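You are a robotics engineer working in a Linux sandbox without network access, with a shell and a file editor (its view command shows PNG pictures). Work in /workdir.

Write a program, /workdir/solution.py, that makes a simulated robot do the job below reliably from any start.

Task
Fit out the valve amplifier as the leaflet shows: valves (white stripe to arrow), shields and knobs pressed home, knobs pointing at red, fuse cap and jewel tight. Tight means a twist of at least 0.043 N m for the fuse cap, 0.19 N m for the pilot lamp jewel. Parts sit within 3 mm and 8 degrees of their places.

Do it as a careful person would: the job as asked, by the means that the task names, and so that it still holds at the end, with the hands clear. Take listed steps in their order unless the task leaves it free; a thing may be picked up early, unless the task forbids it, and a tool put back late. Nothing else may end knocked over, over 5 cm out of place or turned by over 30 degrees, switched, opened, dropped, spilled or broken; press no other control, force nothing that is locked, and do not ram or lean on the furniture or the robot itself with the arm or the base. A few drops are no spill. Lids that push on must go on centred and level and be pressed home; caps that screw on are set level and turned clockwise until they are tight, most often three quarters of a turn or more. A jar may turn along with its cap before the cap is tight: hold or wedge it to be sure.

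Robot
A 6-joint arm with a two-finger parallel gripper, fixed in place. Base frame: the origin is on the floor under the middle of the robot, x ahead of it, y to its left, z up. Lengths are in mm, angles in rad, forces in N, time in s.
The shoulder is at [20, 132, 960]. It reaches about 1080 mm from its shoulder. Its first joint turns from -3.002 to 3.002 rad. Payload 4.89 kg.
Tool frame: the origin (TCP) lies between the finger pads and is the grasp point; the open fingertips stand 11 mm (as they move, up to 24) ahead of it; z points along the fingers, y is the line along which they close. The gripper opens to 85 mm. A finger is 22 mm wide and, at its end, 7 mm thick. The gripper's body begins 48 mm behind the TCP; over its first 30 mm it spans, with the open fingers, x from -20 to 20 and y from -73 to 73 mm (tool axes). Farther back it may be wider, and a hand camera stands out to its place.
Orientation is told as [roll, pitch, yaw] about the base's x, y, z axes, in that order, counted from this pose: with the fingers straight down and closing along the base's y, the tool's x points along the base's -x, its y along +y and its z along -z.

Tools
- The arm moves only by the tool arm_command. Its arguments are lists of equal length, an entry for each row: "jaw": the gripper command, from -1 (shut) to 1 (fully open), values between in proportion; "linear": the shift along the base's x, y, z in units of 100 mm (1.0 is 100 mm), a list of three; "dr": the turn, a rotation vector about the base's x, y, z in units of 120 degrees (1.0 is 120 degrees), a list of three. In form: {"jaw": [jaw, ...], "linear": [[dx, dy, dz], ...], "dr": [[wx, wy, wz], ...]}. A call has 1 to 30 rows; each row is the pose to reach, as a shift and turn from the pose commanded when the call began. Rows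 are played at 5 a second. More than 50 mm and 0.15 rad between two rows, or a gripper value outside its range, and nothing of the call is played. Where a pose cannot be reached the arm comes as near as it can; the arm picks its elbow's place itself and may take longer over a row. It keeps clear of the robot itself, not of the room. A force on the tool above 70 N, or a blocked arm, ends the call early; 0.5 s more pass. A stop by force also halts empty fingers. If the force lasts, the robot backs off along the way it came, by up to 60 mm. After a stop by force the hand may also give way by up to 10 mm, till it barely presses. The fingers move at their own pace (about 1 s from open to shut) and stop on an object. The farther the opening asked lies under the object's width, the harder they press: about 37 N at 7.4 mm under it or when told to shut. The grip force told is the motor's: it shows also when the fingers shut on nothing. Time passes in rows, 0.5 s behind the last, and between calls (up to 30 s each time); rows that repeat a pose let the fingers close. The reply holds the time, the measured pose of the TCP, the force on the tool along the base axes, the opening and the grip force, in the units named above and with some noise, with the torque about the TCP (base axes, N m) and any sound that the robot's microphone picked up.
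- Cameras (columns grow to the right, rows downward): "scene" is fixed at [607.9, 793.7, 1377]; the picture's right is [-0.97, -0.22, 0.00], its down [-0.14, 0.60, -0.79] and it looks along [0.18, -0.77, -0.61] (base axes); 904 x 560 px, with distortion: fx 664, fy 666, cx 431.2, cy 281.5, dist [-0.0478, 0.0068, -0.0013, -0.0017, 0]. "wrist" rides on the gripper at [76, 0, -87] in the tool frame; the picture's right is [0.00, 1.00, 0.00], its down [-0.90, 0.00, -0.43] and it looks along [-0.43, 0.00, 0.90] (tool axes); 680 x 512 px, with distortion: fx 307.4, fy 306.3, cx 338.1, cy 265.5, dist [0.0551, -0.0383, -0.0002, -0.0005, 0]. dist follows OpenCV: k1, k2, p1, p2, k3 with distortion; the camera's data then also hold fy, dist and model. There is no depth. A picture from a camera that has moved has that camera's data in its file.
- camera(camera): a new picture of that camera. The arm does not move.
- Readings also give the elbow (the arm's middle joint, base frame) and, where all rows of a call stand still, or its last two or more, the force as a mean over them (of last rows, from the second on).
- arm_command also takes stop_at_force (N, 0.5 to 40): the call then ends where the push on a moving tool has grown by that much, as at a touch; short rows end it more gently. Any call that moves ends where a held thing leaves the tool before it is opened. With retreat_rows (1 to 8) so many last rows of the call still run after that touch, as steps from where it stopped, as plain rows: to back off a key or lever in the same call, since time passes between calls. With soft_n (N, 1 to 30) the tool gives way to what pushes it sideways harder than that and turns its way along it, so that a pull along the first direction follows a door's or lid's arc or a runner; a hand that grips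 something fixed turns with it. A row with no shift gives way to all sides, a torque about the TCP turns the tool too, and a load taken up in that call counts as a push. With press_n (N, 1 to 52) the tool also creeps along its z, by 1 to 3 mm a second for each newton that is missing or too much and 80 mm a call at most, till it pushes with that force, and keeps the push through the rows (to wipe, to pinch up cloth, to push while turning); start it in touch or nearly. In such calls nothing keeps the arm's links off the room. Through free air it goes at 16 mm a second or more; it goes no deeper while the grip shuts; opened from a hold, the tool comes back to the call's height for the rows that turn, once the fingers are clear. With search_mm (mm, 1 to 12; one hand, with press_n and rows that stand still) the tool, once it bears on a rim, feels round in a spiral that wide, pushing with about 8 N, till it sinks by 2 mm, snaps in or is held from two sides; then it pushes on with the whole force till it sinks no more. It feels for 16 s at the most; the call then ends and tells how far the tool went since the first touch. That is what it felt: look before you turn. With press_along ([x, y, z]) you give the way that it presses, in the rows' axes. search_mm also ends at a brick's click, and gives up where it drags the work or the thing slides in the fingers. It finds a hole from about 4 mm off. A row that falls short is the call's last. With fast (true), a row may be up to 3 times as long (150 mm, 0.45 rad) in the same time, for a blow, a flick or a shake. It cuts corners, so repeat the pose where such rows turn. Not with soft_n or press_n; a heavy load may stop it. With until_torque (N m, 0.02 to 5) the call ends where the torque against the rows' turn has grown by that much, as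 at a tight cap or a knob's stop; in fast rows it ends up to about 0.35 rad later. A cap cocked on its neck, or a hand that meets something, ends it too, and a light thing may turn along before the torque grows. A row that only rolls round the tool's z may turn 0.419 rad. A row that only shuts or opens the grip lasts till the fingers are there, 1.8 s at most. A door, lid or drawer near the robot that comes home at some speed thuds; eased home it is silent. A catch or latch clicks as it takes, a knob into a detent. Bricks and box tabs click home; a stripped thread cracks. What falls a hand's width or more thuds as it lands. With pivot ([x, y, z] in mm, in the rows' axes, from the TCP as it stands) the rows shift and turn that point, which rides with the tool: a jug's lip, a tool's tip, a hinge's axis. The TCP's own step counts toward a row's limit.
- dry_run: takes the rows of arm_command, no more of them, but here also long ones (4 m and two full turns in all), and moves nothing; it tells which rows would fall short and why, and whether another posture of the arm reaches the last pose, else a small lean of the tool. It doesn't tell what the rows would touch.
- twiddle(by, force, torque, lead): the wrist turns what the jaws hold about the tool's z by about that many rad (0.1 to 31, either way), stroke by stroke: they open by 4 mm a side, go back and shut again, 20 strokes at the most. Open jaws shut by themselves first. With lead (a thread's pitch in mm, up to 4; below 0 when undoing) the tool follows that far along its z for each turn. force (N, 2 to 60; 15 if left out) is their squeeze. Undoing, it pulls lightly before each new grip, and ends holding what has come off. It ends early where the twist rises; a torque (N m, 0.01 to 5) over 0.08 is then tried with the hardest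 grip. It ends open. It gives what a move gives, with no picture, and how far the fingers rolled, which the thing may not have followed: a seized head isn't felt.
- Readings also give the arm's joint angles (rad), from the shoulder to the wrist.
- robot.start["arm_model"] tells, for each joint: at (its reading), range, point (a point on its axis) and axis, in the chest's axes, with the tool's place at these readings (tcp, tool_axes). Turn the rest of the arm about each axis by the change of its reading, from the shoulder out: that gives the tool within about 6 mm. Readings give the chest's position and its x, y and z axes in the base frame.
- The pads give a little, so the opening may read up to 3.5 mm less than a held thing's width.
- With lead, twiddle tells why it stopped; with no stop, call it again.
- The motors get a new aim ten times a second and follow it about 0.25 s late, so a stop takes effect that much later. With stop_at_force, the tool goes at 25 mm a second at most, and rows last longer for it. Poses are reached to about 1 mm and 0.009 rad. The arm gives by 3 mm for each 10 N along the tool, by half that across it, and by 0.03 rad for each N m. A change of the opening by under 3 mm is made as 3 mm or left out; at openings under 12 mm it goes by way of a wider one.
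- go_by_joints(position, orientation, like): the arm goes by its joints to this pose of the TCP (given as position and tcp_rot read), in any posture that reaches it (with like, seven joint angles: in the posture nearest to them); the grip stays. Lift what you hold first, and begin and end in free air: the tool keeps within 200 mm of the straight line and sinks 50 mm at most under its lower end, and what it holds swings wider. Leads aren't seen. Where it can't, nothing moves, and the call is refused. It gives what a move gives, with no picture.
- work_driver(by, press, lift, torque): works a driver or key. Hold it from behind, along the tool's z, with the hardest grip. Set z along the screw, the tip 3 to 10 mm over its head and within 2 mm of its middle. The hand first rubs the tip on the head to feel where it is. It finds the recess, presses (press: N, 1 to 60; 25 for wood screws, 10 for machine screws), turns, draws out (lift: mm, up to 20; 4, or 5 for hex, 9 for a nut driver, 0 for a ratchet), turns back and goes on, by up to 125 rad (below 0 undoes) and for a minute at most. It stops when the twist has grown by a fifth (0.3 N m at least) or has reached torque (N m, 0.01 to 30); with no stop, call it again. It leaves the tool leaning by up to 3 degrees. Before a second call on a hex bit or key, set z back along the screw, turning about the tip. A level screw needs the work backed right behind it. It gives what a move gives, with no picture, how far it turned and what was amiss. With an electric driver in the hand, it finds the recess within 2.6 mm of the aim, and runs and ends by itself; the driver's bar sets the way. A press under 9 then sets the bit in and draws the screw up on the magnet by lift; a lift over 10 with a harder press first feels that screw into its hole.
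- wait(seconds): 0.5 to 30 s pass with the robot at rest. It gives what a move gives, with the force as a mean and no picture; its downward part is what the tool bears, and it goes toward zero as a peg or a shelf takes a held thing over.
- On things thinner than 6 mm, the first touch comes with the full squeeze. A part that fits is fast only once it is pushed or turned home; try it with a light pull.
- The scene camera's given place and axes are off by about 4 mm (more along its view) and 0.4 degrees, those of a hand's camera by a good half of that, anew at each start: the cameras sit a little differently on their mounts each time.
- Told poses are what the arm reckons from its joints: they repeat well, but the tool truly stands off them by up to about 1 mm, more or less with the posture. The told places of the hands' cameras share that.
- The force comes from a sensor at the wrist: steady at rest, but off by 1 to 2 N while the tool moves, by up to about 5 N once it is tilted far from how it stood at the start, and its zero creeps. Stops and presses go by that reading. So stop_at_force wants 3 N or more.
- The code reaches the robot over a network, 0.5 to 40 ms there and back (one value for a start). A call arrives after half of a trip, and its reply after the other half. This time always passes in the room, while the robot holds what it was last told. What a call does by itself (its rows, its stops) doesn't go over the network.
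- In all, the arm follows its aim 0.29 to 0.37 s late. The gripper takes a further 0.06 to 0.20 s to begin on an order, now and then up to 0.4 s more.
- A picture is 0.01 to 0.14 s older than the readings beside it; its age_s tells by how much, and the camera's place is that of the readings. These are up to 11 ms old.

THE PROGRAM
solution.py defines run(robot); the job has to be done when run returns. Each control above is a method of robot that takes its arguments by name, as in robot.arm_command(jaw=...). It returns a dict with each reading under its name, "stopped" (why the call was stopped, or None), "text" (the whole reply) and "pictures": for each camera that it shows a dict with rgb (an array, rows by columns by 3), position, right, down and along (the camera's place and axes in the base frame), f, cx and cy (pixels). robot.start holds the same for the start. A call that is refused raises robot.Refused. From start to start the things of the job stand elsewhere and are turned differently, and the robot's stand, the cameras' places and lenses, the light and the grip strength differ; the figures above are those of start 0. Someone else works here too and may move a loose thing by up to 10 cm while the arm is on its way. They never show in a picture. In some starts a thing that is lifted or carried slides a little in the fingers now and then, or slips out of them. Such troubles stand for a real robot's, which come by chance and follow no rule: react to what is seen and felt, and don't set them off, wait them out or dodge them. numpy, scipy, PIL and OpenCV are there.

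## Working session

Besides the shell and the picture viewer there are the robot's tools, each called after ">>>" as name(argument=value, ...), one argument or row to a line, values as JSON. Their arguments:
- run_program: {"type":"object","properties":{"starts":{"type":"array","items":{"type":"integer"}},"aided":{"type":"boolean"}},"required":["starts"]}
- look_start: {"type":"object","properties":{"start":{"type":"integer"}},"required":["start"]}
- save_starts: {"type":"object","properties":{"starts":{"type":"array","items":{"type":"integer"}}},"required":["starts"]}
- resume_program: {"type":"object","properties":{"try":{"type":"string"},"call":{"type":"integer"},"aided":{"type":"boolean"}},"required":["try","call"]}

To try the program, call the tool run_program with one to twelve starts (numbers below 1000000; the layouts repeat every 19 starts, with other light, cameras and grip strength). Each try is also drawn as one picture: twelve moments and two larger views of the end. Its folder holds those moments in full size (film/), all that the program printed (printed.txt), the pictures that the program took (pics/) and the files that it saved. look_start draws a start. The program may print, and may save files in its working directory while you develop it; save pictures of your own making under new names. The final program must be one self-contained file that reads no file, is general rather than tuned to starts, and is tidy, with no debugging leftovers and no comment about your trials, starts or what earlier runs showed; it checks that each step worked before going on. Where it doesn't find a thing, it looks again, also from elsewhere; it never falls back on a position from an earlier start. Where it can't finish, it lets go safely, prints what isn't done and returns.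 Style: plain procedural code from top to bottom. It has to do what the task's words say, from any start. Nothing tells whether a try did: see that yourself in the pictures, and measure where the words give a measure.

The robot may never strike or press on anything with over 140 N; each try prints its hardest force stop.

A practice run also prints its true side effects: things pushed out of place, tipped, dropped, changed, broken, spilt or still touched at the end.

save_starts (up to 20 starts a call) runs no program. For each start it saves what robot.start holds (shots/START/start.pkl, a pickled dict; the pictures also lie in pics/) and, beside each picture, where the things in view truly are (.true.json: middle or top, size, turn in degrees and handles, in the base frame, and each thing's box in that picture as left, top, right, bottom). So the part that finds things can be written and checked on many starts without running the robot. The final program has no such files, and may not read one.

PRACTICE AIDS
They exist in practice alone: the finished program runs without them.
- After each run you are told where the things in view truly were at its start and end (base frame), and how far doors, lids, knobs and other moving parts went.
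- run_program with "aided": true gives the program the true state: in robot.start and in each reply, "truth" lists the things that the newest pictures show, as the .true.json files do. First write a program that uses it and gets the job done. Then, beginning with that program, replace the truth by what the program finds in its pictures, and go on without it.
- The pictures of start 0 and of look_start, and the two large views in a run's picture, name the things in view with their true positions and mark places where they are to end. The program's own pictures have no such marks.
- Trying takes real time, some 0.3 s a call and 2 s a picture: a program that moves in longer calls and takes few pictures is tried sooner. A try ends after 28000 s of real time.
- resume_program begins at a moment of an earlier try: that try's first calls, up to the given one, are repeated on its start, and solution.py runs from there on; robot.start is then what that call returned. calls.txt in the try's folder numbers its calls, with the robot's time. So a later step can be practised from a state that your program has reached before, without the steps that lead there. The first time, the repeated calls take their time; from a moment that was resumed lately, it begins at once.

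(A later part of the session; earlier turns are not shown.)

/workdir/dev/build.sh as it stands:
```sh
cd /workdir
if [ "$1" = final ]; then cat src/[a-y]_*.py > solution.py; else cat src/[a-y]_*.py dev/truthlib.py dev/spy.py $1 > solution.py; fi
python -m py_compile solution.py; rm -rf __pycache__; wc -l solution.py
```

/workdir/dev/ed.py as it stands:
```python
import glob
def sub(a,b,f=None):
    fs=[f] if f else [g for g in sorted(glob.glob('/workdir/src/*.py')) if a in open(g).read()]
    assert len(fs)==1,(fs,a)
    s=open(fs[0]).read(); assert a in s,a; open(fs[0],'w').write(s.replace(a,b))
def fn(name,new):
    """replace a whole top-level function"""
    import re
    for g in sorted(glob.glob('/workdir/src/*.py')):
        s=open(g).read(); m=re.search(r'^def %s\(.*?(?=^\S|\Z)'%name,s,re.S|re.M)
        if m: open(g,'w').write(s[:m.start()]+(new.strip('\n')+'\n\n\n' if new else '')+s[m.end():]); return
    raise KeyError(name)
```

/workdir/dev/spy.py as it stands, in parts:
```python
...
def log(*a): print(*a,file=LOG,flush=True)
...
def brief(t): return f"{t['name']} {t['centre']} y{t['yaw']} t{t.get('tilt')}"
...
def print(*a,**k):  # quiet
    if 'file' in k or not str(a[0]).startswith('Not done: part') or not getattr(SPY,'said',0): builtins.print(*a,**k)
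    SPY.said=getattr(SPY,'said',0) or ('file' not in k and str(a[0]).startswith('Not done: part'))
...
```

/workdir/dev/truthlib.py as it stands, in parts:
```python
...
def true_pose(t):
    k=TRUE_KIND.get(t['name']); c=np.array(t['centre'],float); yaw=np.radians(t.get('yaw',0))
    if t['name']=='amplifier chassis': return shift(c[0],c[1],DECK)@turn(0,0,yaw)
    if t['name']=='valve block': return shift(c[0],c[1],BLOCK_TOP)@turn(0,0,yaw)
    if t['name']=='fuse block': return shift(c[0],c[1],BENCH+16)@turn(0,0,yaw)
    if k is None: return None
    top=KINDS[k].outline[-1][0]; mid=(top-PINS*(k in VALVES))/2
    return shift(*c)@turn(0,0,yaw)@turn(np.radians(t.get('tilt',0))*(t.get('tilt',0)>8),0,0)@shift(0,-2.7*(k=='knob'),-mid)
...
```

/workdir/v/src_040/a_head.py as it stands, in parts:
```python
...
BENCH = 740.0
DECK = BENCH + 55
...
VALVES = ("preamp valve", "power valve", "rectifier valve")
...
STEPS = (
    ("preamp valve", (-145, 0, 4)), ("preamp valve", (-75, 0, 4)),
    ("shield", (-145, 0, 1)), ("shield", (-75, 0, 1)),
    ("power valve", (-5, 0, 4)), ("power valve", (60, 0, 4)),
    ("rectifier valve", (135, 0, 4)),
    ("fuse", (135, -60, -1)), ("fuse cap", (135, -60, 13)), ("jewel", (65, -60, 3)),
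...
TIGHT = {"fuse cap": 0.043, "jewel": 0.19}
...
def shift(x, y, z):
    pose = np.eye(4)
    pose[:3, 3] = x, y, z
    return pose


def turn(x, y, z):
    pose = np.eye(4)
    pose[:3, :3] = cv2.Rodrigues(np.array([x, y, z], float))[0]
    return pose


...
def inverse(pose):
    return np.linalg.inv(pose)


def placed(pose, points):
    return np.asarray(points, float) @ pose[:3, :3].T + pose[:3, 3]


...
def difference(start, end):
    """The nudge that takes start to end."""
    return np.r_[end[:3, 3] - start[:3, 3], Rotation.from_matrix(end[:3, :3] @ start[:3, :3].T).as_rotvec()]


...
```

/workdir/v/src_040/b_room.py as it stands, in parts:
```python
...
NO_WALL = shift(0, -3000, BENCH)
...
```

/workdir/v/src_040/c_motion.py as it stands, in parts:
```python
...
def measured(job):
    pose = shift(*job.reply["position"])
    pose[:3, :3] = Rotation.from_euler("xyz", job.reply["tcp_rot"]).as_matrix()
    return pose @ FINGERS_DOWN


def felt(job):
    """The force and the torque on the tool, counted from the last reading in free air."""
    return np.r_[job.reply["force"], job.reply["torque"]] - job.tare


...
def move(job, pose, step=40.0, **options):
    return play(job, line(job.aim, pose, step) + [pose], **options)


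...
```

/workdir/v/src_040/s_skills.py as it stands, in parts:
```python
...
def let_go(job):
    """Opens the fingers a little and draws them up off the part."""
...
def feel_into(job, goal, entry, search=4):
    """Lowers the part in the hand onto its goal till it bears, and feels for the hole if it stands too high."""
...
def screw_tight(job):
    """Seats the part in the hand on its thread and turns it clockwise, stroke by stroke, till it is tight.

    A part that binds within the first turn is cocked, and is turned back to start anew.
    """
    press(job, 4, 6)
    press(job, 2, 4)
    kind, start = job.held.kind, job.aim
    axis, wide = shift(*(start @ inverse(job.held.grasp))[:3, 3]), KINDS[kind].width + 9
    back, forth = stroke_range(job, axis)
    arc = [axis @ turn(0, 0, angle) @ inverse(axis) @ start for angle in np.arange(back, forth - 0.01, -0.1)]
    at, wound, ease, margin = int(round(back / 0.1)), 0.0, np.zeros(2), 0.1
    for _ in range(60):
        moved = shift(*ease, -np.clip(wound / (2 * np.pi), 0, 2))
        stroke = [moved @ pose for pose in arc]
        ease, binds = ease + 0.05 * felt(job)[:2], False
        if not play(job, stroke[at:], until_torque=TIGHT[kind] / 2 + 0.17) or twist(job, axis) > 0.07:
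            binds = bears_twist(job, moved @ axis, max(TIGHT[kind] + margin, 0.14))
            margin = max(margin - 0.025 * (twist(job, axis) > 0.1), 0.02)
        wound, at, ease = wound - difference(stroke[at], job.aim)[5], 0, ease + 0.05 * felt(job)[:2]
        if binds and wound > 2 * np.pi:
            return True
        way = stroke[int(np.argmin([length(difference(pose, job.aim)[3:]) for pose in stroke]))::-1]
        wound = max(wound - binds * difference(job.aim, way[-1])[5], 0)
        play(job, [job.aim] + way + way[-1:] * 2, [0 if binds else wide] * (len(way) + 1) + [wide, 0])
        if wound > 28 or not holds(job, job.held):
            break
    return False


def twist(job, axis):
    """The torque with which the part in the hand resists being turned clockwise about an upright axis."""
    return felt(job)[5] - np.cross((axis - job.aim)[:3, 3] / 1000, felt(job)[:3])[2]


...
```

View /tmp/m.png

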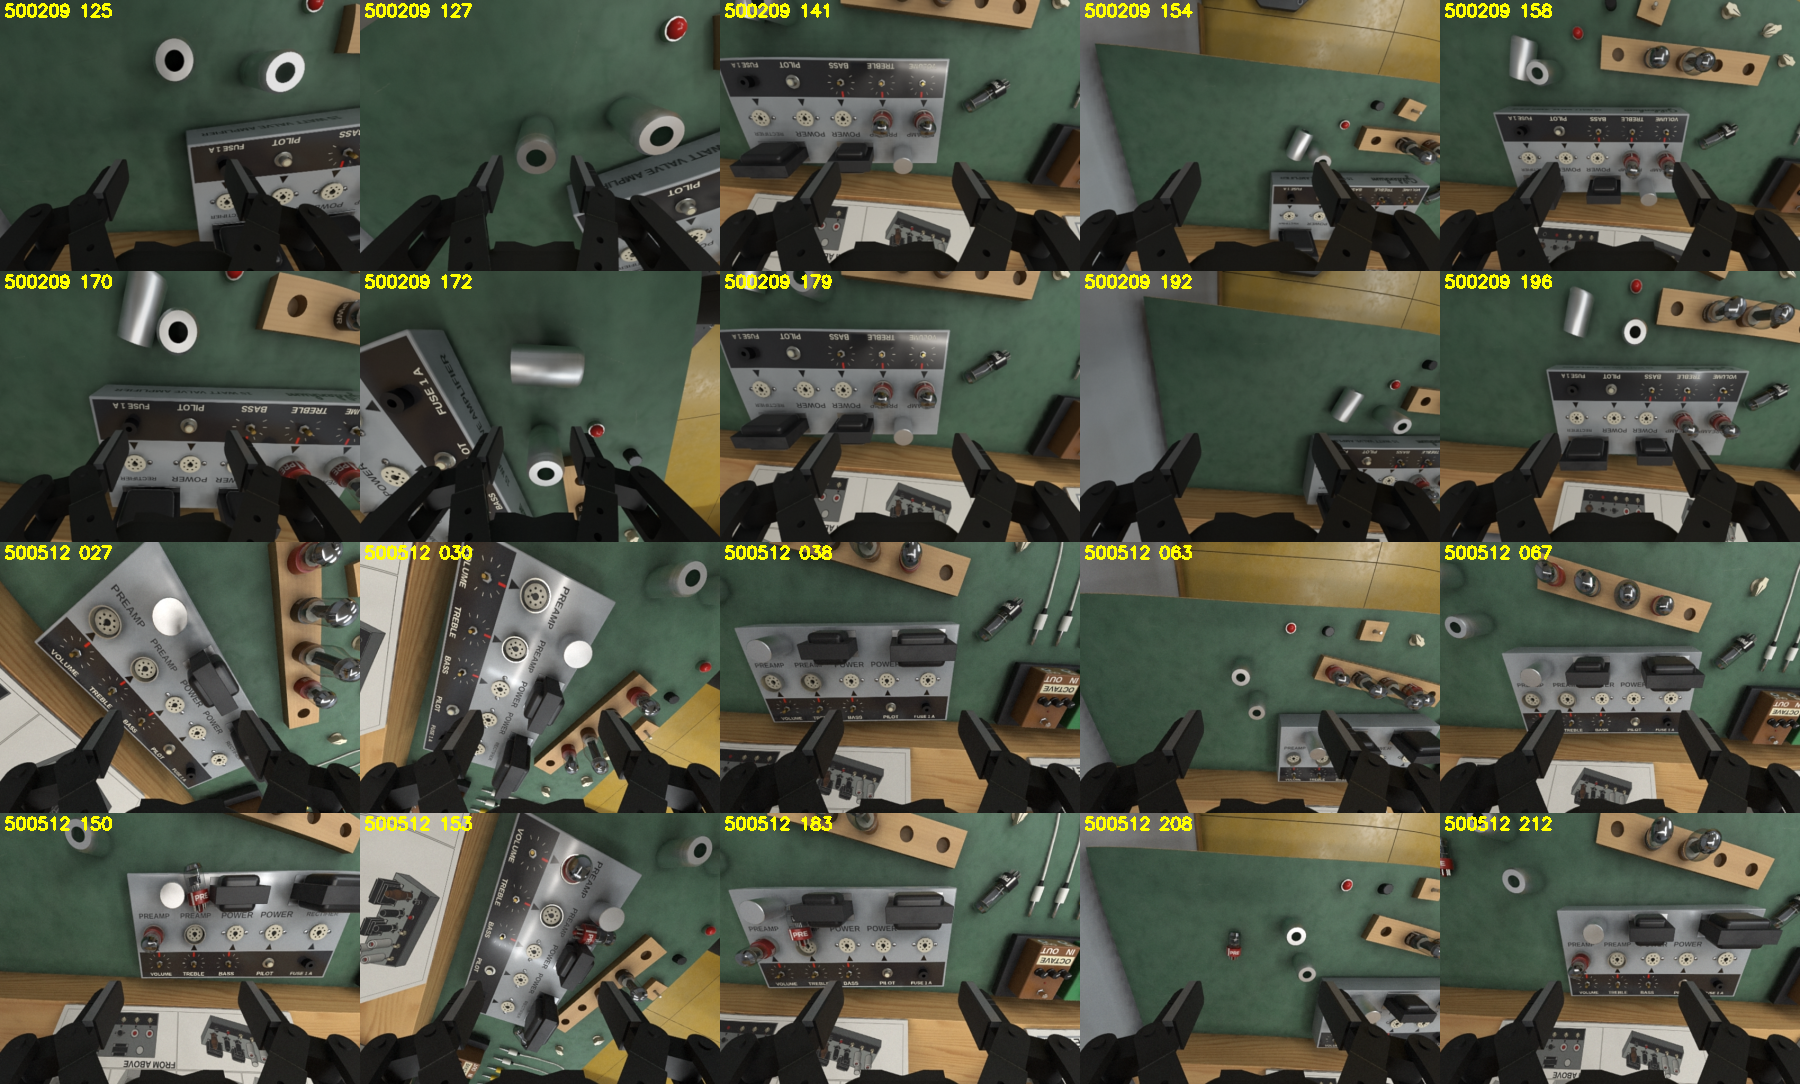

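```bash
cd /workdir && python3 - <<'EOF'
import glob,cv2,numpy as np
fs=sorted(glob.glob('runs/044_start500714/pics/*wrist.png'))
gs=sorted(glob.glob('runs/044_start500108/pics/*wrist.png'))
cv2.imwrite('/tmp/m.png',np.hstack([cv2.imread(fs[-1]),cv2.imread(gs[-1])]))
for d in sorted(glob.glob('runs/04[234]_*')):
    L=[l.split() for l in open(d+'/calls.txt')]; c=[i for i,l in enumerate(L) if l[3]=='camera']+[len(L)]
    print(d[-9:],[b-a-1 for a,b in zip(c,c[1:]) if b-a>14])
EOF
```

```text
_start152 [14, 15, 33, 27]
_start153 [33, 27]
_start154 [16, 27, 28]
_start155 [16, 28, 28]
_start156 [16, 16, 17, 27, 28]
_start157 [14, 14, 15, 27, 28]
_start158 [27, 34]
_start159 [19, 17, 53, 41]
_start160 [28, 27]
_start161 [18, 44, 34]
_start162 [20, 57, 49, 14]
_start163 [20, 52, 33, 16]
_start164 [17, 28, 27]
_start165 [48, 27]
_start166 [15, 54, 37]
_start167 [15, 38, 33]
_start168 [36, 27]
_start169 [47, 34]
_start170 [15, 27, 24]
art500007 [16, 15, 26, 27]
art500108 [16, 18, 126, 31]
art500209 [16, 39, 27]
art500310 [15, 29, 28]
art500411 [16, 31, 27]
art500512 [64, 40]
art500613 [38, 27]
art500714 [19, 16, 51, 35]
art500815 [15, 58, 31]
art500916 [14, 39, 47]
art501017 [16, 16, 32, 26]
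art501118 [17, 28, 27]
```

View /tmp/m.png

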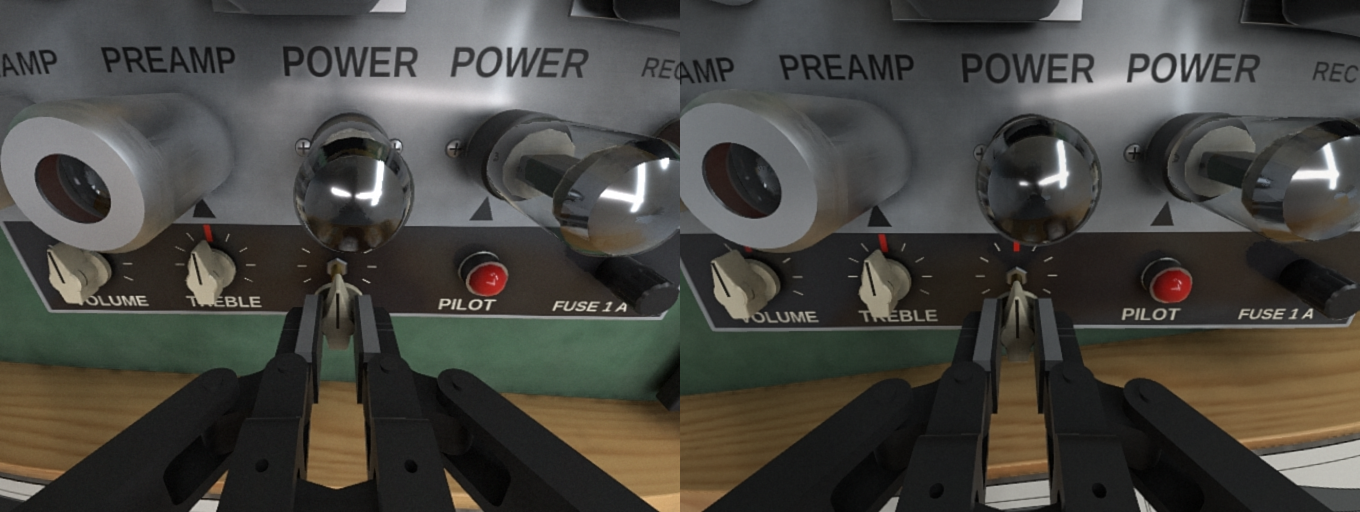

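```bash
cd /workdir && sh dev/build.sh && cat dev/f.sh && python3 - <<'EOF'
L=[l.split() for l in open('runs/044_start500108/calls.txt')]; c=[i for i,l in enumerate(L) if l[3]=='camera']
a,b=[(a,b) for a,b in zip(c,c[1:]) if b-a>100][0]
print(L[a], ' '.join('%.1f'%(float(L[i][1])-float(L[i-1][1])) for i in range(a+1,b)))
EOF
```

```text
1901 solution.py
f () 
{ 
    sed 's/the force on the tool changed by as much a/FORCE/; s/stopped in row/st/; s/mean force/mF/; s/, /,/g' runs/$1/log.txt | awk -v a=$2 -v b=$3 '{t=$1+0} t>0{on=(t>=a&&t<=b)} on' | grep -v '^>> locate' | cut -c1-${4:-175}
}
['332', '699.0', 's', 'camera'] 1.1 2.4 1.8 1.4 1.8 4.7 3.0 4.7 3.0 4.7 3.0 4.6 3.0 4.7 3.0 4.7 3.0 4.6 3.3 4.7 3.0 4.4 3.0 4.8 3.0 4.9 3.0 4.6 1.1 1.0 1.0 1.0 2.7 1.3 1.0 1.0 1.0 3.1 1.2 1.0 1.0 1.0 2.4 1.2 1.0 1.0 1.0 2.9 1.1 1.0 1.0 1.0 2.6 1.2 1.0 1.0 0.9 2.7 1.2 1.0 1.0 1.0 2.7 1.1 1.0 1.0 1.0 2.8 1.2 1.0 1.0 1.0 3.1 1.2 1.0 1.0 1.0 3.1 1.2 1.0 1.0 1.0 2.9 1.2 1.0 1.0 1.0 3.0 1.1 1.0 1.0 1.0 3.0 1.3 1.0 1.0 1.0 2.6 1.2 1.0 1.0 1.0 2.6 1.2 1.0 1.0 1.3 3.0 1.2 1.0 1.0 1.0 2.7 1.1 1.0 1.0 1.0 2.7 2.4 1.0 1.0 1.0 1.2 1.1 5.7 2.0
```

>>> run_program(
  starts=[500108],
  aided=true,
)

```text
start 500108: the program ran to its end; ended at 1107 s after 498 calls; force stops 0; side effects: none; picture: runs/045_start500108/film.png
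truly, at the start (base frame, mm): amplifier chassis middle [897.0, 35.0, 801.0], turned 81.0 degrees; mains fuse middle [620.0, 49.0, 760.0], turned -93.0 degrees; preamp valve middle [717.0, 195.0, 781.0], turned -70.0 degrees; preamp valve middle [702.0, 16.0, 781.0], turned -130.0 degrees; valve shield middle [661.0, -116.0, 773.0], turned -114.0 degrees; valve shield middle [680.0, -188.0, 773.0], turned -52.0 degrees; power valve middle [778.0, 304.0, 755.0], turned -30.0 degrees; power valve middle [707.0, 75.0, 790.0], turned -55.0 degrees; rectifier valve middle [712.0, 135.0, 797.0], turned -120.0 degrees; fuse cap middle [610.0, -34.0, 748.0], turned 85.0 degrees; pilot lamp jewel middle [725.0, -130.0, 748.0], turned -78.0 degrees; pointer knob middle [735.0, 381.0, 748.0], turned -93.0 degrees; pointer knob middle [621.0, 196.0, 748.0], turned 107.0 degrees; pointer knob middle [638.0, 128.0, 748.0], turned -101.0 degrees
truly, at the end (base frame, mm): amplifier chassis middle [897.0, 35.0, 801.0], turned 81.0 degrees; preamp valve middle [886.0, -39.0, 821.0], turned 83.0 degrees; valve shield middle [886.0, -39.0, 829.0], turned 178.0 degrees; valve shield middle [875.0, -108.0, 829.0], turned -41.0 degrees; power valve middle [906.0, 94.0, 830.0], turned 81.0 degrees; power valve middle [897.0, 30.0, 830.0], turned 82.0 degrees; rectifier valve middle [918.0, 168.0, 837.0], turned 82.0 degrees; fuse cap middle [977.0, 159.0, 816.0], turned 91.0 degrees; pilot lamp jewel middle [967.0, 90.0, 806.0], turned -62.0 degrees; pointer knob middle [943.0, -48.0, 807.0], turned 82.0 degrees; pointer knob middle [933.0, -112.0, 807.0], turned 83.0 degrees; pointer knob middle [952.0, 16.0, 807.0], turned 82.0 degrees; fuse block middle [620.0, 49.0, 748.0],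 turned -93.0 degrees; valve block middle [712.0, 135.0, 750.0], turned -95.0 degrees
survey; inhand preamp valve [-0.6  0.1  1.8 -8.4  1.9] 119.5; aside | cpu 55
```

```bash
cd /workdir && sh dev/build.sh final && cmp solution.py v/solution_040.py; ls runs/045_start500108
```

```text
1801 solution.py
calls.txt
film
film.png
log.txt
pics
printed.txt
s000scene.pkl
s001survey.pkl
s002survey.pkl
s003survey.pkl
s004survey.pkl
s005survey.pkl
s006survey.pkl
s007survey.pkl
s008survey.pkl
s009survey.pkl
s010survey.pkl
s011survey.pkl
s012watch.pkl
s013watch.pkl
s014watch.pkl
s015watch.pkl
s016at.pkl
s017at.pkl
s018close.pkl
s019wrist.pkl
s020watch.pkl
s021watch.pkl
s022watch.pkl
s023watch.pkl
s024at.pkl
s025at.pkl
s026close.pkl
s027wrist.pkl
s028watch.pkl
s029watch.pkl
s030watch.pkl
s031watch.pkl
s032at.pkl
s033close.pkl
s034wrist.pkl
s035watch.pkl
s036watch.pkl
s037watch.pkl
s038watch.pkl
s039at.pkl
s040close.pkl
s041wrist.pkl
s042watch.pkl
s043watch.pkl
s044watch.pkl
s045watch.pkl
s046at.pkl
s047at.pkl
s048close.pkl
s049wrist.pkl
s050watch.pkl
s051watch.pkl
s052watch.pkl
s053watch.pkl
s054at.pkl
s055close.pkl
s056at.pkl
s057at.pkl
s058at.pkl
s059at.pkl
s060at.pkl
s061at.pkl
s062at.pkl
s063close.pkl
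s064wrist.pkl
s065watch.pkl
s066watch.pkl
s067watch.pkl
s068watch.pkl
s069at.pkl
s070at.pkl
s071close.pkl
s072wrist.pkl
s073watch.pkl
s074watch.pkl
s075watch.pkl
s076watch.pkl
s077at.pkl
s078close.pkl
s079wrist.pkl
s080watch.pkl
s081watch.pkl
s082watch.pkl
s083watch.pkl
s084at.pkl
s085close.pkl
s086wrist.pkl
s087watch.pkl
s088watch.pkl
s089watch.pkl
s090watch.pkl
s091at.pkl
s092close.pkl
s093wrist.pkl
s094watch.pkl
s095watch.pkl
s096watch.pkl
s097watch.pkl
s098at.pkl
s099close.pkl
s100wrist.pkl
s101watch.pkl
s102watch.pkl
s103watch.pkl
s104watch.pkl
s105at.pkl
s106close.pkl
s107wrist.pkl
s108watch.pkl
s109watch.pkl
s110watch.pkl
s111watch.pkl
s112at.pkl
s113close.pkl
s114wrist.pkl
solution.py
```

```bash
cd /workdir && ls dev | grep -v '^[et][0-9]' | tr '\n' ' '; cat dev/spy.py | head -60; . dev/f.sh; grep -n 'screw_tight\|stroke_range' runs/045_start500108/log.txt | head
```

```text
b1.py ba0.py base.py build.sh c4.npy cam.py chk42.py drop.py ed.py f.sh facets.py fallback.py hand.py lean.py lg.sh lib.py lint.py log.sh m1.py m2.py mk.py mont.py mont2.py mont3.py mont4.py pairs.py plan.py resurveys.py sh.py spin.py spy.py stub.py truthlib.py x.py x1.py x2.py x3.py 

# ======== dev logging only
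import pickle, time, inspect, traceback
np.set_printoptions(suppress=True,precision=1,linewidth=250)
LOG=open('log.txt','w'); SPY=Record(n=0,step=-1,since=0,truth=[],off=np.zeros(3),notes=[])
def log(*a): print(*a,file=LOG,flush=True)
def note(*a): log('NOTE',*a); SPY.notes.append(' '.join(map(str,a)))
def who(k=2): return '<'.join([f.function for f in inspect.stack(0)[2:8] if f.function not in ('wrapper','<listcomp>')][:k])
def brief(t): return f"{t['name']} {t['centre']} y{t['yaw']} t{t.get('tilt')}"
def versus(kind,P):
    c=placed(P,(0,2.7*(kind=='knob'),(KINDS[kind].outline[-1][0]-PINS*(kind in VALVES))/2)) if kind in KINDS else P[:3,3]-(0,0,9)
    T=[t for t in SPY.truth if TRUE_KIND.get(t['name'],t['name'])==kind]
    if not T: return None
    t=min(T,key=lambda t:length(c-t['centre']))
    return np.r_[t['centre']+SPY.off-c,np.degrees(wrapped(np.radians(t['yaw'])-heading(P[:,0])))*(kind in KEYED and P[2,2]>.99),t.get('tilt',0)-np.degrees(np.arccos(min(P[2,2],1)))]
def take_picture(job, camera="wrist"):
    r=job.robot.camera(camera=camera); tag='watch' if 'watch' in who(2) else {'look_from':'survey','still_there':'close','fit':'held','look_at':'at'}.get(who(1),camera)
    pic=dict(r['pictures'][camera]); pic['tool']=measured(job); pic['truth']=r.get('truth'); pic['opening']=job.reply['opening']
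    pic['held']=(job.held.kind,job.held.grasp) if job.held else None; pic['mount']=job.mount; pic['known']=known_things(job); pic['fitted']=list(job.fitted); pic['bench']=job.bench; pic['wall']=job.wall
    pic['rgb']=cv2.imencode('.png',pic['rgb'])[1]
    pickle.dump(pic,open(f's{SPY.n:03d}{tag}.pkl','wb')); log('PIC',SPY.n,tag); SPY.n+=1
    SPY.truth=(SPY.truth if tag in ('survey','watch') else [])+(r.get('truth') or [])
    if job.held:
        e=versus(job.held.kind,measured(job)@inverse(job.held.grasp)); log('INHAND',e)
        if e is not None and (length(e[:3])>3 or abs(e[3])>4 or abs(e[4])>3): note('inhand',job.held.kind,e,job.reply['t'])
    return view_of(job,r['pictures'][camera],camera)
_play=play
def play(job,poses,widths=None,**o):
    ok=_play(job,poses,widths,**o); r=job.reply
    skip=('t:','position','tcp_rot','force:','torque:','opening','gripper_force','joint','elbow','chest','mean force','stops so far','hardest press')
    e=difference(poses[-1],measured(job)); txt=' | '.join(l[:110] for l in r['text'].split('\n') if not l.startswith(skip))
    log(r["t"],who(),len(poses),{k:v for k,v in o.items() if k!='press_along'} or '',r['position'],'e',np.round(e[:3],1).tolist(),round(float(length(e[3:])),3),'F',r['force'],'Tz',r['torque'][2],'op',r['opening'],txt)
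    if (not ok and not o) or any(w in txt for w in ('thud','crack','left the tool')): note(r['t'],who(),txt[:120])
    if len(job.fitted)!=SPY.step: SPY.step,SPY.since=len(job.fitted),r['t']
    if r['t']-SPY.since>1300: raise RuntimeError('stuck')
    return ok
def spy(name,show):
    f=globals()[name]
    def wrapper(*a,**k):
        t0=time.process_time()
        if name in ('survey','watch_deck'): SPY.truth=[]
        if name=='carry_out': log('=====',*a[1:])
        r=f(*a,**k); log('>>',name,'%.1fs'%(time.process_time()-t0),show(r,*a)); return r
    globals()[name]=wrapper
def tell(th): return f"{th.kind} {th.pose[:3,3]} t{np.degrees(np.arccos(min(th.pose[2,2],1))):.0f} err {versus(th.kind,th.pose)}"
def show_survey(r,job):
    T=[t for t in SPY.truth if t['name']=='amplifier chassis']
    if T: SPY.off=job.chassis[:3,3]-true_pose(T[-1])[:3,3]
    miss=[k for k in PIECES if missing(job,k)]
    if job.surveys or miss: note('survey',*miss)
    for th in job.blocks+job.loose:
        e=versus(th.kind,th.pose)
        if e is not None and (length(e[:3])>5 or abs(e[4])>6): note('misplaced',tell(th))
    return f"{r} {job.chassis[:3,3]} off {SPY.off} mount {job.mount*[1,1,1,1e3,1e3,1e3]} clutter {len(job.clutter)}"+''.join(f"\n    {tell(th)} {getattr(th,'trust',0):.2f}" for th in job.blocks+job.loose)
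spy('survey',show_survey)
spy('locate_chassis',lambda r,*a:r)
spy('look_closely',lambda r,job,p:(r or note('gone',p.kind,versus(p.kind,p.pose),job.reply['t']),tell(p)))
spy('find_stripe',lambda r,job,p:(r or note('nostripe',job.reply['t']),tell(p)))
spy('pull_needed',lambda r,job:r and note('pull',r))
385:681.8 press<screw_tight 6 {'press_n': 4} [975.0, 159.7, 838.5] e [-0.2, 0.0, -0.1] 0.003 F [0.8, 1.1, 4.7] Tz 0.01 op 18.8 
386:683.2 press<screw_tight 4 {'press_n': 2} [975.0, 159.6, 838.5] e [-0.1, -0.2, 0.0] 0.003 F [1.9, 1.1, 1.4] Tz 0.01 op 18.8 
387:685.1 screw_tight<fit 6 {'until_torque': 0.1915} [975.5, 160.5, 838.4] e [-0.1, -0.5, -0.1] 0.005 F [2.7, 2.4, 0.5] Tz 0.0 op 18.8 
388:689.5 screw_tight<fit 15  [975.2, 158.2, 838.1] e [-0.1, 0.4, -0.4] 0.003 F [-0.7, 1.8, 0.6] Tz -0.01 op 19.2 
389:692.5 screw_tight<fit 12 {'until_torque': 0.1915} [975.6, 160.3, 837.9] e [-0.2, -0.8, -0.5] 0.002 F [0.7, 0.9, 0.5] Tz -0.01 op 19.2 
390:697.4 screw_tight<fit 15  [975.8, 158.6, 838.4] e [0.3, 0.7, -0.0] 0.005 F [0.0, 1.4, 0.9] Tz 0.0 op 19.2 
391:700.6 screw_tight<fit 12 {'until_torque': 0.1915} [975.7, 160.3, 838.3] e [-0.1, -0.9, 0.1] 0.007 F [-2.5, -2.9, 0.9] Tz 0.0 op 19.2 
392:705.8 screw_tight<fit 15  [975.9, 158.9, 838.1] e [0.4, 0.9, -0.1] 0.002 F [-0.3, 0.6, 0.5] Tz -0.02 op 18.8 
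393:708.8 screw_tight<fit 12 {'until_torque': 0.1915} [976.0, 160.3, 838.1] e [0.4, -0.8, 0.0] 0.008 F [-0.5, -2.5, 0.7] Tz -0.01 op 18.8 
394:713.7 screw_tight<fit 15  [975.6, 158.5, 838.4] e [0.3, 0.6, 0.3] 0.001 F [-0.2, 0.9, 0.8] Tz -0.02 op 19.6 
```

```bash
cd /workdir && sed -n 405,425p runs/045_start500108/log.txt | sed 's/, /,/g' | cut -c1-210; cat > dev/capresume.py <<'EOF'


_bt = bears_twist
def bears_twist(job, axis, enough):
    t0 = twist(job, axis); r = _bt(job, axis, enough); log('TWIST %.3f -> %.3f need %.3f' % (t0, twist(job, axis), enough), r); return r
def run(robot):
    job = Record(robot=robot, reply=robot.start, width=0, held=None, heard="", tare=np.zeros(6), mount=np.zeros(6),
                 chassis=shift(897, 35, DECK) @ turn(0, 0, np.radians(81.2)), bench=None, blocks=[], loose=[], fitted=list(STEPS[:8]), clutter=np.zeros((0, 3)),
                 wall=NO_WALL, clear_deck=None, dropped=None, upset=set(VALVES), surveys=0, sweeps=0, misses=[], in_doubt=True, pull=0)
    if "position" not in job.reply: job.reply = robot.wait(seconds=0.5)
    job.aim = measured(job); job.tare = felt(job)
    r = robot.camera(camera="wrist"); T = {t['name']: t for t in r['truth']}
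    log([brief(t) for t in r['truth']], job.reply['position'], job.reply['tcp_rot'], job.reply['opening'], job.reply['gripper_force'], job.tare.tolist())
    job.chassis = true_pose(T['amplifier chassis'])
    foot = shift(*T['fuse cap']['centre']) @ shift(0, 0, -8)
    job.held = Record(kind="fuse cap", pose=foot, floor=BENCH, grasp=inverse(foot) @ job.aim)
    log('grasp', job.held.grasp[:3, 3], 'foot over goal', foot[2, 3] - DECK - 13)
    feel_into(job, shift(*placed(job.chassis, STEPS[8][1])), 5)
    print(screw_tight(job))
EOF
sh dev/build.sh dev/capresume.py
```

```text
755.5 screw_tight<fit 12 {'until_torque': 0.1915} [975.3,160.9,836.7] e [0.1,0.1,-0.3] 0.007 F [1.6,1.8,1.0] Tz 0.01 op 19.6 
760.4 screw_tight<fit 15  [974.9,158.3,836.8] e [0.0,0.7,-0.2] 0.004 F [-0.9,2.3,0.9] Tz -0.02 op 18.8 
763.4 screw_tight<fit 12 {'until_torque': 0.1915} [975.3,161.3,837.0] e [0.1,0.3,0.2] 0.004 F [-3.4,3.7,0.9] Tz -0.01 op 18.8 
768.9 screw_tight<fit 15  [975.2,158.3,837.1] e [0.3,0.5,0.3] 0.002 F [-0.1,2.0,1.0] Tz 0.01 op 19.6 
771.8 screw_tight<fit 12 {'until_torque': 0.1915} [975.4,160.1,837.3] e [0.5,-1.2,0.6] 0.194 F [1.1,2.2,0.6] Tz -0.11 op 19.6 stopped in row 11: the torque grew by the amount asked; the commanded pose is now th
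772.8 move<bears_twist 2  [975.5,160.2,837.3] e [0.1,0.0,0.0] 0.014 F [0.6,1.2,0.6] Tz 0.04 op 19.6 
773.8 move<bears_twist 2  [975.4,160.2,837.3] e [-0.1,-0.1,0.0] 0.004 F [-0.2,1.1,0.0] Tz 0.23 op 19.6 
774.8 move<bears_twist 2  [975.4,160.2,837.2] e [-0.1,-0.1,-0.1] 0.007 F [0.3,0.7,0.1] Tz 0.13 op 19.2 
775.8 set_fingers<let_go 1  [975.4,160.2,837.3] e [-0.1,-0.1,0.0] 0.007 F [-0.1,0.3,0.3] Tz 0.0 op 28.0 
776.8 let_go<fit 2  [975.1,160.4,858.7] e [-0.4,0.1,-0.1] 0.007 F [-0.2,0.6,-0.4] Tz -0.03 op 28.0 
>> fit 0.6s (True,'cost 1.2 tilt 10')
>> carry_out 1.6s True
===== jewel (65,-60,3)
783.7 travel<look_from 24  [905.3,82.5,975.3] e [-0.7,-0.2,0.3] 0.007 F [-0.3,0.7,0.8] Tz -0.01 op 85.2 
PIC 87 watch
789.4 travel<look_from 22  [892.9,135.8,985.3] e [-0.1,0.1,0.3] 0.002 F [-0.1,-0.1,0.7] Tz -0.01 op 85.2 
PIC 88 watch
792.0 travel<look_from 10  [871.7,-63.1,985.2] e [-0.4,0.1,0.2] 0.002 F [-0.4,0.4,0.7] Tz -0.04 op 85.2 
PIC 89 watch
797.7 travel<look_from 22  [901.9,-16.3,975.1] e [-0.3,-0.2,0.1] 0.002 F [-0.3,-0.1,0.9] Tz 0.0 op 85.2 
PIC 90 watch
1920 solution.py
```

>>> resume_program(
  try="044_start500108",
  call=331,
  aided=true,
)

```text
start 500108: the program ran to its end; ended at 1145 s after 263 calls; force stops 0; side effects: va fuse cap is still touched; picture: runs/046_start500108/film.png
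truly, at the start (base frame, mm): amplifier chassis middle [897.0, 35.0, 801.0], turned 81.0 degrees; mains fuse middle [620.0, 49.0, 760.0], turned -93.0 degrees; preamp valve middle [717.0, 195.0, 781.0], turned -70.0 degrees; preamp valve middle [702.0, 16.0, 781.0], turned -130.0 degrees; valve shield middle [661.0, -116.0, 773.0], turned -114.0 degrees; valve shield middle [680.0, -188.0, 773.0], turned -52.0 degrees; power valve middle [778.0, 304.0, 755.0], turned -30.0 degrees; power valve middle [707.0, 75.0, 790.0], turned -55.0 degrees; rectifier valve middle [712.0, 135.0, 797.0], turned -120.0 degrees; fuse cap middle [610.0, -34.0, 748.0], turned 85.0 degrees; pilot lamp jewel middle [725.0, -130.0, 748.0], turned -78.0 degrees; pointer knob middle [735.0, 381.0, 748.0], turned -93.0 degrees; pointer knob middle [621.0, 196.0, 748.0], turned 107.0 degrees; pointer knob middle [638.0, 128.0, 748.0], turned -101.0 degrees
truly, at the end (base frame, mm): amplifier chassis middle [898.0, 35.0, 801.0], turned 81.0 degrees; preamp valve middle [887.0, -39.0, 821.0], turned 81.0 degrees; valve shield middle [886.0, -39.0, 829.0], turned 178.0 degrees; valve shield middle [875.0, -108.0, 829.0], turned -42.0 degrees; power valve middle [907.0, 94.0, 830.0], turned 81.0 degrees; power valve middle [897.0, 30.0, 830.0], turned 81.0 degrees; rectifier valve middle [917.0, 168.0, 838.0], turned 87.0 degrees; fuse cap middle [977.0, 159.0, 816.0], turned 96.0 degrees; pilot lamp jewel middle [725.0, -130.0, 748.0], turned -78.0 degrees; pointer knob middle [735.0, 381.0, 748.0], turned -93.0 degrees; pointer knob middle [621.0, 196.0, 748.0], turned 107.0 degrees; pointer knob middle [638.0, 128.0, 748.0], turned -101.0 degrees; leaflet middle [1158.0, 67.0, 963.0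], turned -89.0 degrees; valve block middle [712.0, 135.0, 750.0], turned -95.0 degrees; white patch plug middle [824.0, 426.0, 747.0], turned -90.0 degrees; white patch plug middle [824.0, 474.0, 747.0], turned -90.0 degrees
False
```

```bash
cd /workdir && sh dev/build.sh final; d=$(ls -d runs/046*); head -2 $d/log.txt | cut -c1-700; wc -l $d/log.txt; tail -n +26 $d/log.txt | sed 's/, /,/g' | cut -c1-190 | head -40
```

```text
1801 solution.py
['amplifier chassis [897.0, 35.0, 801.0] y81.0 t0', 'mains fuse [977.0, 160.0, 802.0] y-70.0 t0', 'preamp valve [876.0, -108.0, 821.0] y81.0 t0', 'preamp valve [887.0, -39.0, 821.0] y81.0 t0', 'valve shield [886.0, -39.0, 829.0] y178.0 t0', 'valve shield [875.0, -108.0, 829.0] y-42.0 t0', 'power valve [907.0, 94.0, 830.0] y81.0 t0', 'power valve [897.0, 30.0, 830.0] y81.0 t0', 'rectifier valve [917.0, 168.0, 838.0] y87.0 t2', 'fuse cap [976.0, 160.0, 846.0] y95.0 t0', 'pilot lamp jewel [725.0, -130.0, 748.0] y-78.0 t0', 'pointer knob [735.0, 381.0, 748.0] y-93.0 t0', 'pointer knob [621.0, 196.0, 748.0] y107.0 t0', 'pointer knob [638.0, 128.0, 748.0] y-101.0 t0', 'leaflet [1158.0, 67.0, 963.0
grasp [-2.1 -0.2 27.8] foot over goal 30.0
310 runs/046_start500108/log.txt
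768.5 screw_tight<run 15  [976.7,158.5,837.3] e [-0.1,0.6,0.1] 0.008 F [-1.2,2.3,0.7] Tz -0.01 op 18.8 
771.5 screw_tight<run 12 {'until_torque': 0.1915} [976.7,159.7,837.6] e [0.2,-0.5,0.6] 0.004 F [-1.1,-2.2,0.8] Tz -0.02 op 18.8 
776.1 screw_tight<run 15  [976.7,158.5,837.5] e [-0.3,0.6,0.5] 0.002 F [-0.6,1.6,0.6] Tz -0.02 op 19.2 
779.1 screw_tight<run 12 {'until_torque': 0.1915} [976.4,159.7,837.3] e [-0.1,-0.5,0.4] 0.005 F [3.8,-0.8,1.4] Tz 0.0 op 19.2 
784.6 screw_tight<run 15  [976.8,158.6,836.7] e [-0.1,0.7,-0.2] 0.004 F [-0.8,2.1,0.9] Tz -0.01 op 19.2 
787.6 screw_tight<run 12 {'until_torque': 0.1915} [976.5,159.6,836.4] e [-0.1,-0.5,-0.3] 0.004 F [1.2,-2.4,0.6] Tz -0.03 op 19.2 
792.5 screw_tight<run 15  [977.1,158.8,836.3] e [0.0,1.0,-0.4] 0.002 F [-0.6,1.6,0.7] Tz -0.02 op 18.8 
796.3 screw_tight<run 12 {'until_torque': 0.1915} [976.8,159.3,836.0] e [0.1,-0.8,-0.5] 0.009 F [-1.0,0.8,-1.4] Tz -0.02 op 18.8 
801.0 screw_tight<run 15  [977.0,158.6,837.8] e [-0.1,0.8,1.3] 0.005 F [-1.3,2.4,0.9] Tz 0.01 op 19.6 
803.8 screw_tight<run 12 {'until_torque': 0.1915} [976.9,159.1,837.6] e [0.3,-1.0,1.3] 0.253 F [0.4,1.5,0.8] Tz -0.07 op 19.2 stopped in row 12: the torque grew by the amount asked; the comm
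805.6 move<bears_twist 2  [976.9,159.1,837.6] e [0.0,-0.1,0.0] 0.003 F [-0.4,0.8,3.0] Tz 0.02 op 19.2 
806.6 move<bears_twist 2  [976.8,159.1,837.6] e [-0.1,-0.1,0.0] 0.001 F [0.2,0.3,3.1] Tz 0.02 op 19.2 
807.6 move<bears_twist 2  [976.8,159.1,837.6] e [-0.1,-0.2,0.0] 0.003 F [0.4,0.4,3.4] Tz -0.01 op 19.2 
TWIST -0.062 -> 0.000 need 0.143 False
811.9 screw_tight<run 13  [976.1,158.5,835.4] e [-1.0,0.7,-0.9] 0.002 F [-1.8,1.7,0.9] Tz -0.01 op 19.6 
815.3 screw_tight<run 12 {'until_torque': 0.1915} [977.3,159.1,835.7] e [0.7,-1.1,-0.5] 0.005 F [2.1,-1.9,0.8] Tz -0.02 op 18.4 
820.1 screw_tight<run 15  [977.3,158.9,836.3] e [0.2,1.0,0.1] 0.008 F [-1.8,2.7,1.3] Tz -0.01 op 19.6 
821.2 screw_tight<run 12 {'until_torque': 0.1915} [976.8,158.8,836.3] e [0.1,-1.3,0.1] 1.088 F [-1.9,0.2,1.1] Tz -0.09 op 19.6 stopped in row 3: the torque grew by the amount asked; the comm
822.4 move<bears_twist 2  [976.8,158.8,836.4] e [0.0,-0.1,0.1] 0.003 F [-3.8,-1.7,1.0] Tz 0.01 op 19.6 
823.4 move<bears_twist 2  [976.6,159.0,836.3] e [-0.2,0.1,0.0] 0.005 F [-3.8,-1.6,0.7] Tz 0.06 op 19.6 
824.4 move<bears_twist 2  [976.6,159.1,836.3] e [-0.2,0.1,0.0] 0.008 F [-3.3,-1.3,0.2] Tz 0.12 op 19.6 
TWIST -0.080 -> 0.133 need 0.143 False
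826.8 screw_tight<run 5  [976.9,158.6,835.8] e [-0.2,0.8,-0.4] 0.005 F [-1.5,2.2,1.0] Tz 0.03 op 19.6 
828.0 screw_tight<run 12 {'until_torque': 0.1915} [977.2,158.8,835.9] e [0.7,-1.4,-0.3] 1.065 F [-0.1,1.4,1.1] Tz -0.1 op 19.2 stopped in row 4: the torque grew by the amount asked; the comm
828.9 move<bears_twist 2  [977.3,158.8,835.9] e [0.1,-0.0,0.0] 0.001 F [0.5,0.1,0.6] Tz -0.01 op 19.2 
830.0 move<bears_twist 2  [977.3,158.8,835.9] e [0.1,-0.1,0.0] 0.003 F [-0.1,-0.4,1.1] Tz -0.05 op 19.2 
830.9 move<bears_twist 2  [977.3,158.8,835.8] e [0.1,-0.1,-0.1] 0.002 F [0.0,-0.5,0.6] Tz 0.0 op 19.2 
TWIST -0.091 -> 0.012 need 0.140 False
833.9 screw_tight<run 5  [976.5,158.4,836.0] e [-0.4,0.6,-0.2] 0.004 F [-1.9,2.5,0.7] Tz -0.09 op 19.6 
835.1 screw_tight<run 12 {'until_torque': 0.1915} [976.4,158.4,836.0] e [-0.0,-1.8,-0.2] 1.018 F [1.3,-0.1,0.4] Tz -0.1 op 19.2 stopped in row 4: the torque grew by the amount asked; the com
836.1 move<bears_twist 2  [976.4,158.4,835.9] e [0.0,-0.1,-0.1] 0.004 F [-0.1,0.2,0.5] Tz -0.01 op 19.2 
837.1 move<bears_twist 2  [976.4,158.6,836.0] e [0.0,0.1,0.0] 0.005 F [-0.2,-0.1,0.6] Tz 0.05 op 19.2 
838.1 move<bears_twist 2  [976.4,158.7,836.0] e [0.1,0.1,0.0] 0.006 F [-0.3,0.5,0.6] Tz 0.03 op 19.2 
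TWIST -0.087 -> 0.040 need 0.140 False
841.1 screw_tight<run 6  [976.7,158.7,836.2] e [-0.1,0.8,0.0] 0.005 F [-1.7,2.3,1.3] Tz -0.04 op 19.6 
842.3 screw_tight<run 12 {'until_torque': 0.1915} [976.7,158.8,836.2] e [0.4,-1.5,0.0] 1.019 F [-0.3,-0.9,0.5] Tz -0.1 op 19.2 stopped in row 4: the torque grew by the amount asked; the comm
843.3 move<bears_twist 2  [976.7,158.8,836.2] e [0.0,-0.0,0.0] 0.002 F [0.1,-0.2,0.5] Tz 0.03 op 19.2 
844.3 move<bears_twist 2  [976.6,158.8,836.2] e [-0.1,-0.1,0.0] 0.004 F [0.0,0.1,0.7] Tz 0.02 op 19.2 
845.3 move<bears_twist 2  [976.6,158.9,836.2] e [-0.1,-0.0,0.0] 0.006 F [-0.1,0.2,0.5] Tz 0.0 op 19.2 
TWIST -0.087 -> 0.011 need 0.140 False
```

```bash
cd /workdir && grep TWIST runs/046*/log.txt | awk '{printf "%s ",$4}'; cd dev && cat > e28.py <<'EOF'
from ed import *
fn('bears_twist','''
def bears_twist(job, axis, enough, room):
    """Tells whether the part in the hand resists with enough twist, and goes on resisting.

    The hand swings back after a stop, so it turns on in small steps, as far as it has room.
    """
    step = 0.02 + TIGHT[job.held.kind] / 6
    for _ in range(3 + int(np.clip(room, 0, 0.25) / step)):
        if twist(job, axis) < enough:
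            move(job, axis @ turn(0, 0, -step) @ inverse(axis) @ job.aim)
    return twist(job, axis) >= enough and move(job, job.aim) and twist(job, axis) > 0.7 * enough
''')
sub('''max(TIGHT[kind] + margin, 0.14))''','''max(TIGHT[kind] + margin, 0.14), difference(stroke[-1], job.aim)[5])''')
EOF
python3 e28.py && cd .. && sed -i 's/def bears_twist(job, axis, enough):/def bears_twist(job, axis, enough, room):/; s/_bt(job, axis, enough)/_bt(job, axis, enough, room)/' dev/capresume.py && cat >> dev/capresume.py <<'EOF'
    let_go(job); print([brief(t) for t in robot.camera(camera="wrist")['truth'] if 'cap' in t['name']])
EOF
sh dev/build.sh dev/capresume.py
```

```text
-0.023 0.000 0.133 0.012 0.040 0.011 0.047 0.001 0.071 0.082 0.042 -0.039 -0.008 0.071 0.008 0.060 0.071 0.032 0.040 0.062 0.061 0.021 0.039 0.060 0.050 0.040 0.000 0.020 -0.029 0.025 -0.019 -0.019 -0.020 0.011 0.009 0.046 0.030 0.070 0.070 0.029 0.030 0.010 0.050 0.029 0.020 0.070 1925 solution.py
```

>>> resume_program(
  try="044_start500108",
  call=331,
  aided=true,
)

```text
start 500108: the program ran to its end; ended at 815 s after 44 calls; force stops 0; side effects: none; picture: runs/047_start500108/film.png
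truly, at the start (base frame, mm): amplifier chassis middle [897.0, 35.0, 801.0], turned 81.0 degrees; mains fuse middle [620.0, 49.0, 760.0], turned -93.0 degrees; preamp valve middle [717.0, 195.0, 781.0], turned -70.0 degrees; preamp valve middle [702.0, 16.0, 781.0], turned -130.0 degrees; valve shield middle [661.0, -116.0, 773.0], turned -114.0 degrees; valve shield middle [680.0, -188.0, 773.0], turned -52.0 degrees; power valve middle [778.0, 304.0, 755.0], turned -30.0 degrees; power valve middle [707.0, 75.0, 790.0], turned -55.0 degrees; rectifier valve middle [712.0, 135.0, 797.0], turned -120.0 degrees; fuse cap middle [610.0, -34.0, 748.0], turned 85.0 degrees; pilot lamp jewel middle [725.0, -130.0, 748.0], turned -78.0 degrees; pointer knob middle [735.0, 381.0, 748.0], turned -93.0 degrees; pointer knob middle [621.0, 196.0, 748.0], turned 107.0 degrees; pointer knob middle [638.0, 128.0, 748.0], turned -101.0 degrees
truly, at the end (base frame, mm): amplifier chassis middle [897.0, 35.0, 801.0], turned 81.0 degrees; preamp valve middle [876.0, -108.0, 821.0], turned 81.0 degrees; preamp valve middle [887.0, -39.0, 821.0], turned 81.0 degrees; valve shield middle [886.0, -39.0, 829.0], turned 178.0 degrees; valve shield middle [875.0, -108.0, 829.0], turned -42.0 degrees; power valve middle [907.0, 94.0, 830.0], turned 81.0 degrees; power valve middle [897.0, 30.0, 830.0], turned 81.0 degrees; rectifier valve middle [917.0, 168.0, 838.0], turned 87.0 degrees; fuse cap middle [977.0, 159.0, 816.0], turned 78.0 degrees; pilot lamp jewel middle [725.0, -130.0, 748.0], turned -78.0 degrees; pointer knob middle [735.0, 381.0, 748.0], turned -93.0 degrees; pointer knob middle [621.0, 196.0, 748.0], turned 107.0 degrees; pointer knob middle [638.0, 128.0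, 748.0], turned -101.0 degrees; leaflet middle [1158.0, 67.0, 963.0], turned -89.0 degrees; valve block middle [712.0, 135.0, 750.0], turned -95.0 degrees; white patch plug middle [824.0, 426.0, 747.0], turned -90.0 degrees
True
['fuse cap [977.0, 159.0, 816.0] y78.0 t0']
```

```bash
cd /workdir && cp v/solution_040.py solution.py; d=$(ls -d runs/047*); wc -l $d/log.txt; tail -n 22 $d/log.txt | sed 's/, /,/g' | cut -c1-150
```

```text
46 runs/047_start500108/log.txt
777.4 screw_tight<run 12 {'until_torque': 0.1915} [976.7,159.7,837.7] e [0.2,-0.3,0.6] 0.01 F [0.3,0.3,2.8] Tz -0.03 op 19.6 
782.1 screw_tight<run 15  [976.2,158.5,835.9] e [-0.6,0.7,-1.2] 0.008 F [-0.1,0.4,1.0] Tz -0.01 op 18.8 
785.1 screw_tight<run 12 {'until_torque': 0.1915} [976.2,160.1,835.5] e [-0.3,0.1,-1.4] 0.009 F [-3.2,3.1,0.8] Tz 0.0 op 18.8 
790.4 screw_tight<run 15  [976.6,158.6,837.2] e [-0.3,0.9,0.3] 0.007 F [-1.9,2.4,0.6] Tz -0.01 op 18.8 
793.4 screw_tight<run 12 {'until_torque': 0.1915} [976.6,159.6,837.1] e [0.2,-0.5,0.3] 0.01 F [-1.1,0.1,0.6] Tz -0.01 op 18.8 
798.0 screw_tight<run 15  [976.8,158.7,836.7] e [0.0,0.9,-0.1] 0.003 F [0.2,3.1,0.5] Tz -0.01 op 19.6 
799.6 screw_tight<run 12 {'until_torque': 0.1915} [975.8,158.7,836.6] e [-0.5,-1.4,0.0] 0.852 F [-1.5,1.9,0.8] Tz -0.08 op 19.6 stopped in row 6: the 
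800.6 move<bears_twist 2  [975.9,158.8,836.6] e [0.1,0.0,0.0] 0.009 F [0.1,0.7,0.7] Tz -0.01 op 19.6 
801.6 move<bears_twist 2  [975.9,158.9,836.6] e [0.1,0.1,0.0] 0.007 F [0.4,0.7,0.7] Tz -0.02 op 19.6 
802.6 move<bears_twist 2  [976.0,158.9,836.6] e [0.2,-0.0,0.0] 0.006 F [0.0,0.5,0.6] Tz 0.05 op 19.6 
803.6 move<bears_twist 2  [976.0,159.0,836.6] e [0.3,0.0,0.0] 0.009 F [0.2,0.4,0.7] Tz 0.02 op 19.6 
804.6 move<bears_twist 2  [976.0,159.0,836.6] e [0.3,-0.0,0.0] 0.016 F [0.0,0.6,1.0] Tz 0.2 op 19.6 
805.6 move<bears_twist 2  [976.0,159.0,836.6] e [0.0,0.0,0.0] 0.004 F [0.5,0.3,0.6] Tz 0.07 op 19.2 
TWIST -0.074 -> 0.081 need 0.143 False
808.6 screw_tight<run 8  [976.8,158.7,836.9] e [0.1,0.8,0.3] 0.009 F [-1.4,2.1,1.0] Tz 0.0 op 18.8 
809.7 screw_tight<run 12 {'until_torque': 0.1915} [976.8,158.7,836.9] e [0.4,-1.5,0.3] 1.07 F [-0.2,1.7,0.2] Tz -0.09 op 19.2 stopped in row 3: the to
810.7 move<bears_twist 2  [976.8,158.9,836.9] e [0.0,0.2,0.0] 0.008 F [0.0,0.5,1.0] Tz 0.08 op 19.2 
811.7 move<bears_twist 2  [976.8,158.7,836.9] e [0.0,-0.1,0.0] 0.014 F [0.0,0.0,0.8] Tz 0.25 op 19.2 
812.7 move<bears_twist 2  [976.8,158.8,836.9] e [0.0,0.1,0.0] 0.004 F [0.6,0.2,0.4] Tz 0.21 op 19.2 
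TWIST -0.082 -> 0.221 need 0.143 True
813.7 set_fingers<let_go 1  [976.8,158.7,837.0] e [0.0,0.0,0.1] 0.015 F [-0.1,-0.2,0.6] Tz 0.0 op 28.0 
814.7 let_go<run 2  [976.7,158.5,858.1] e [-0.2,0.1,-0.4] 0.0 F [0.2,0.3,0.5] Tz -0.03 op 28.0 
```

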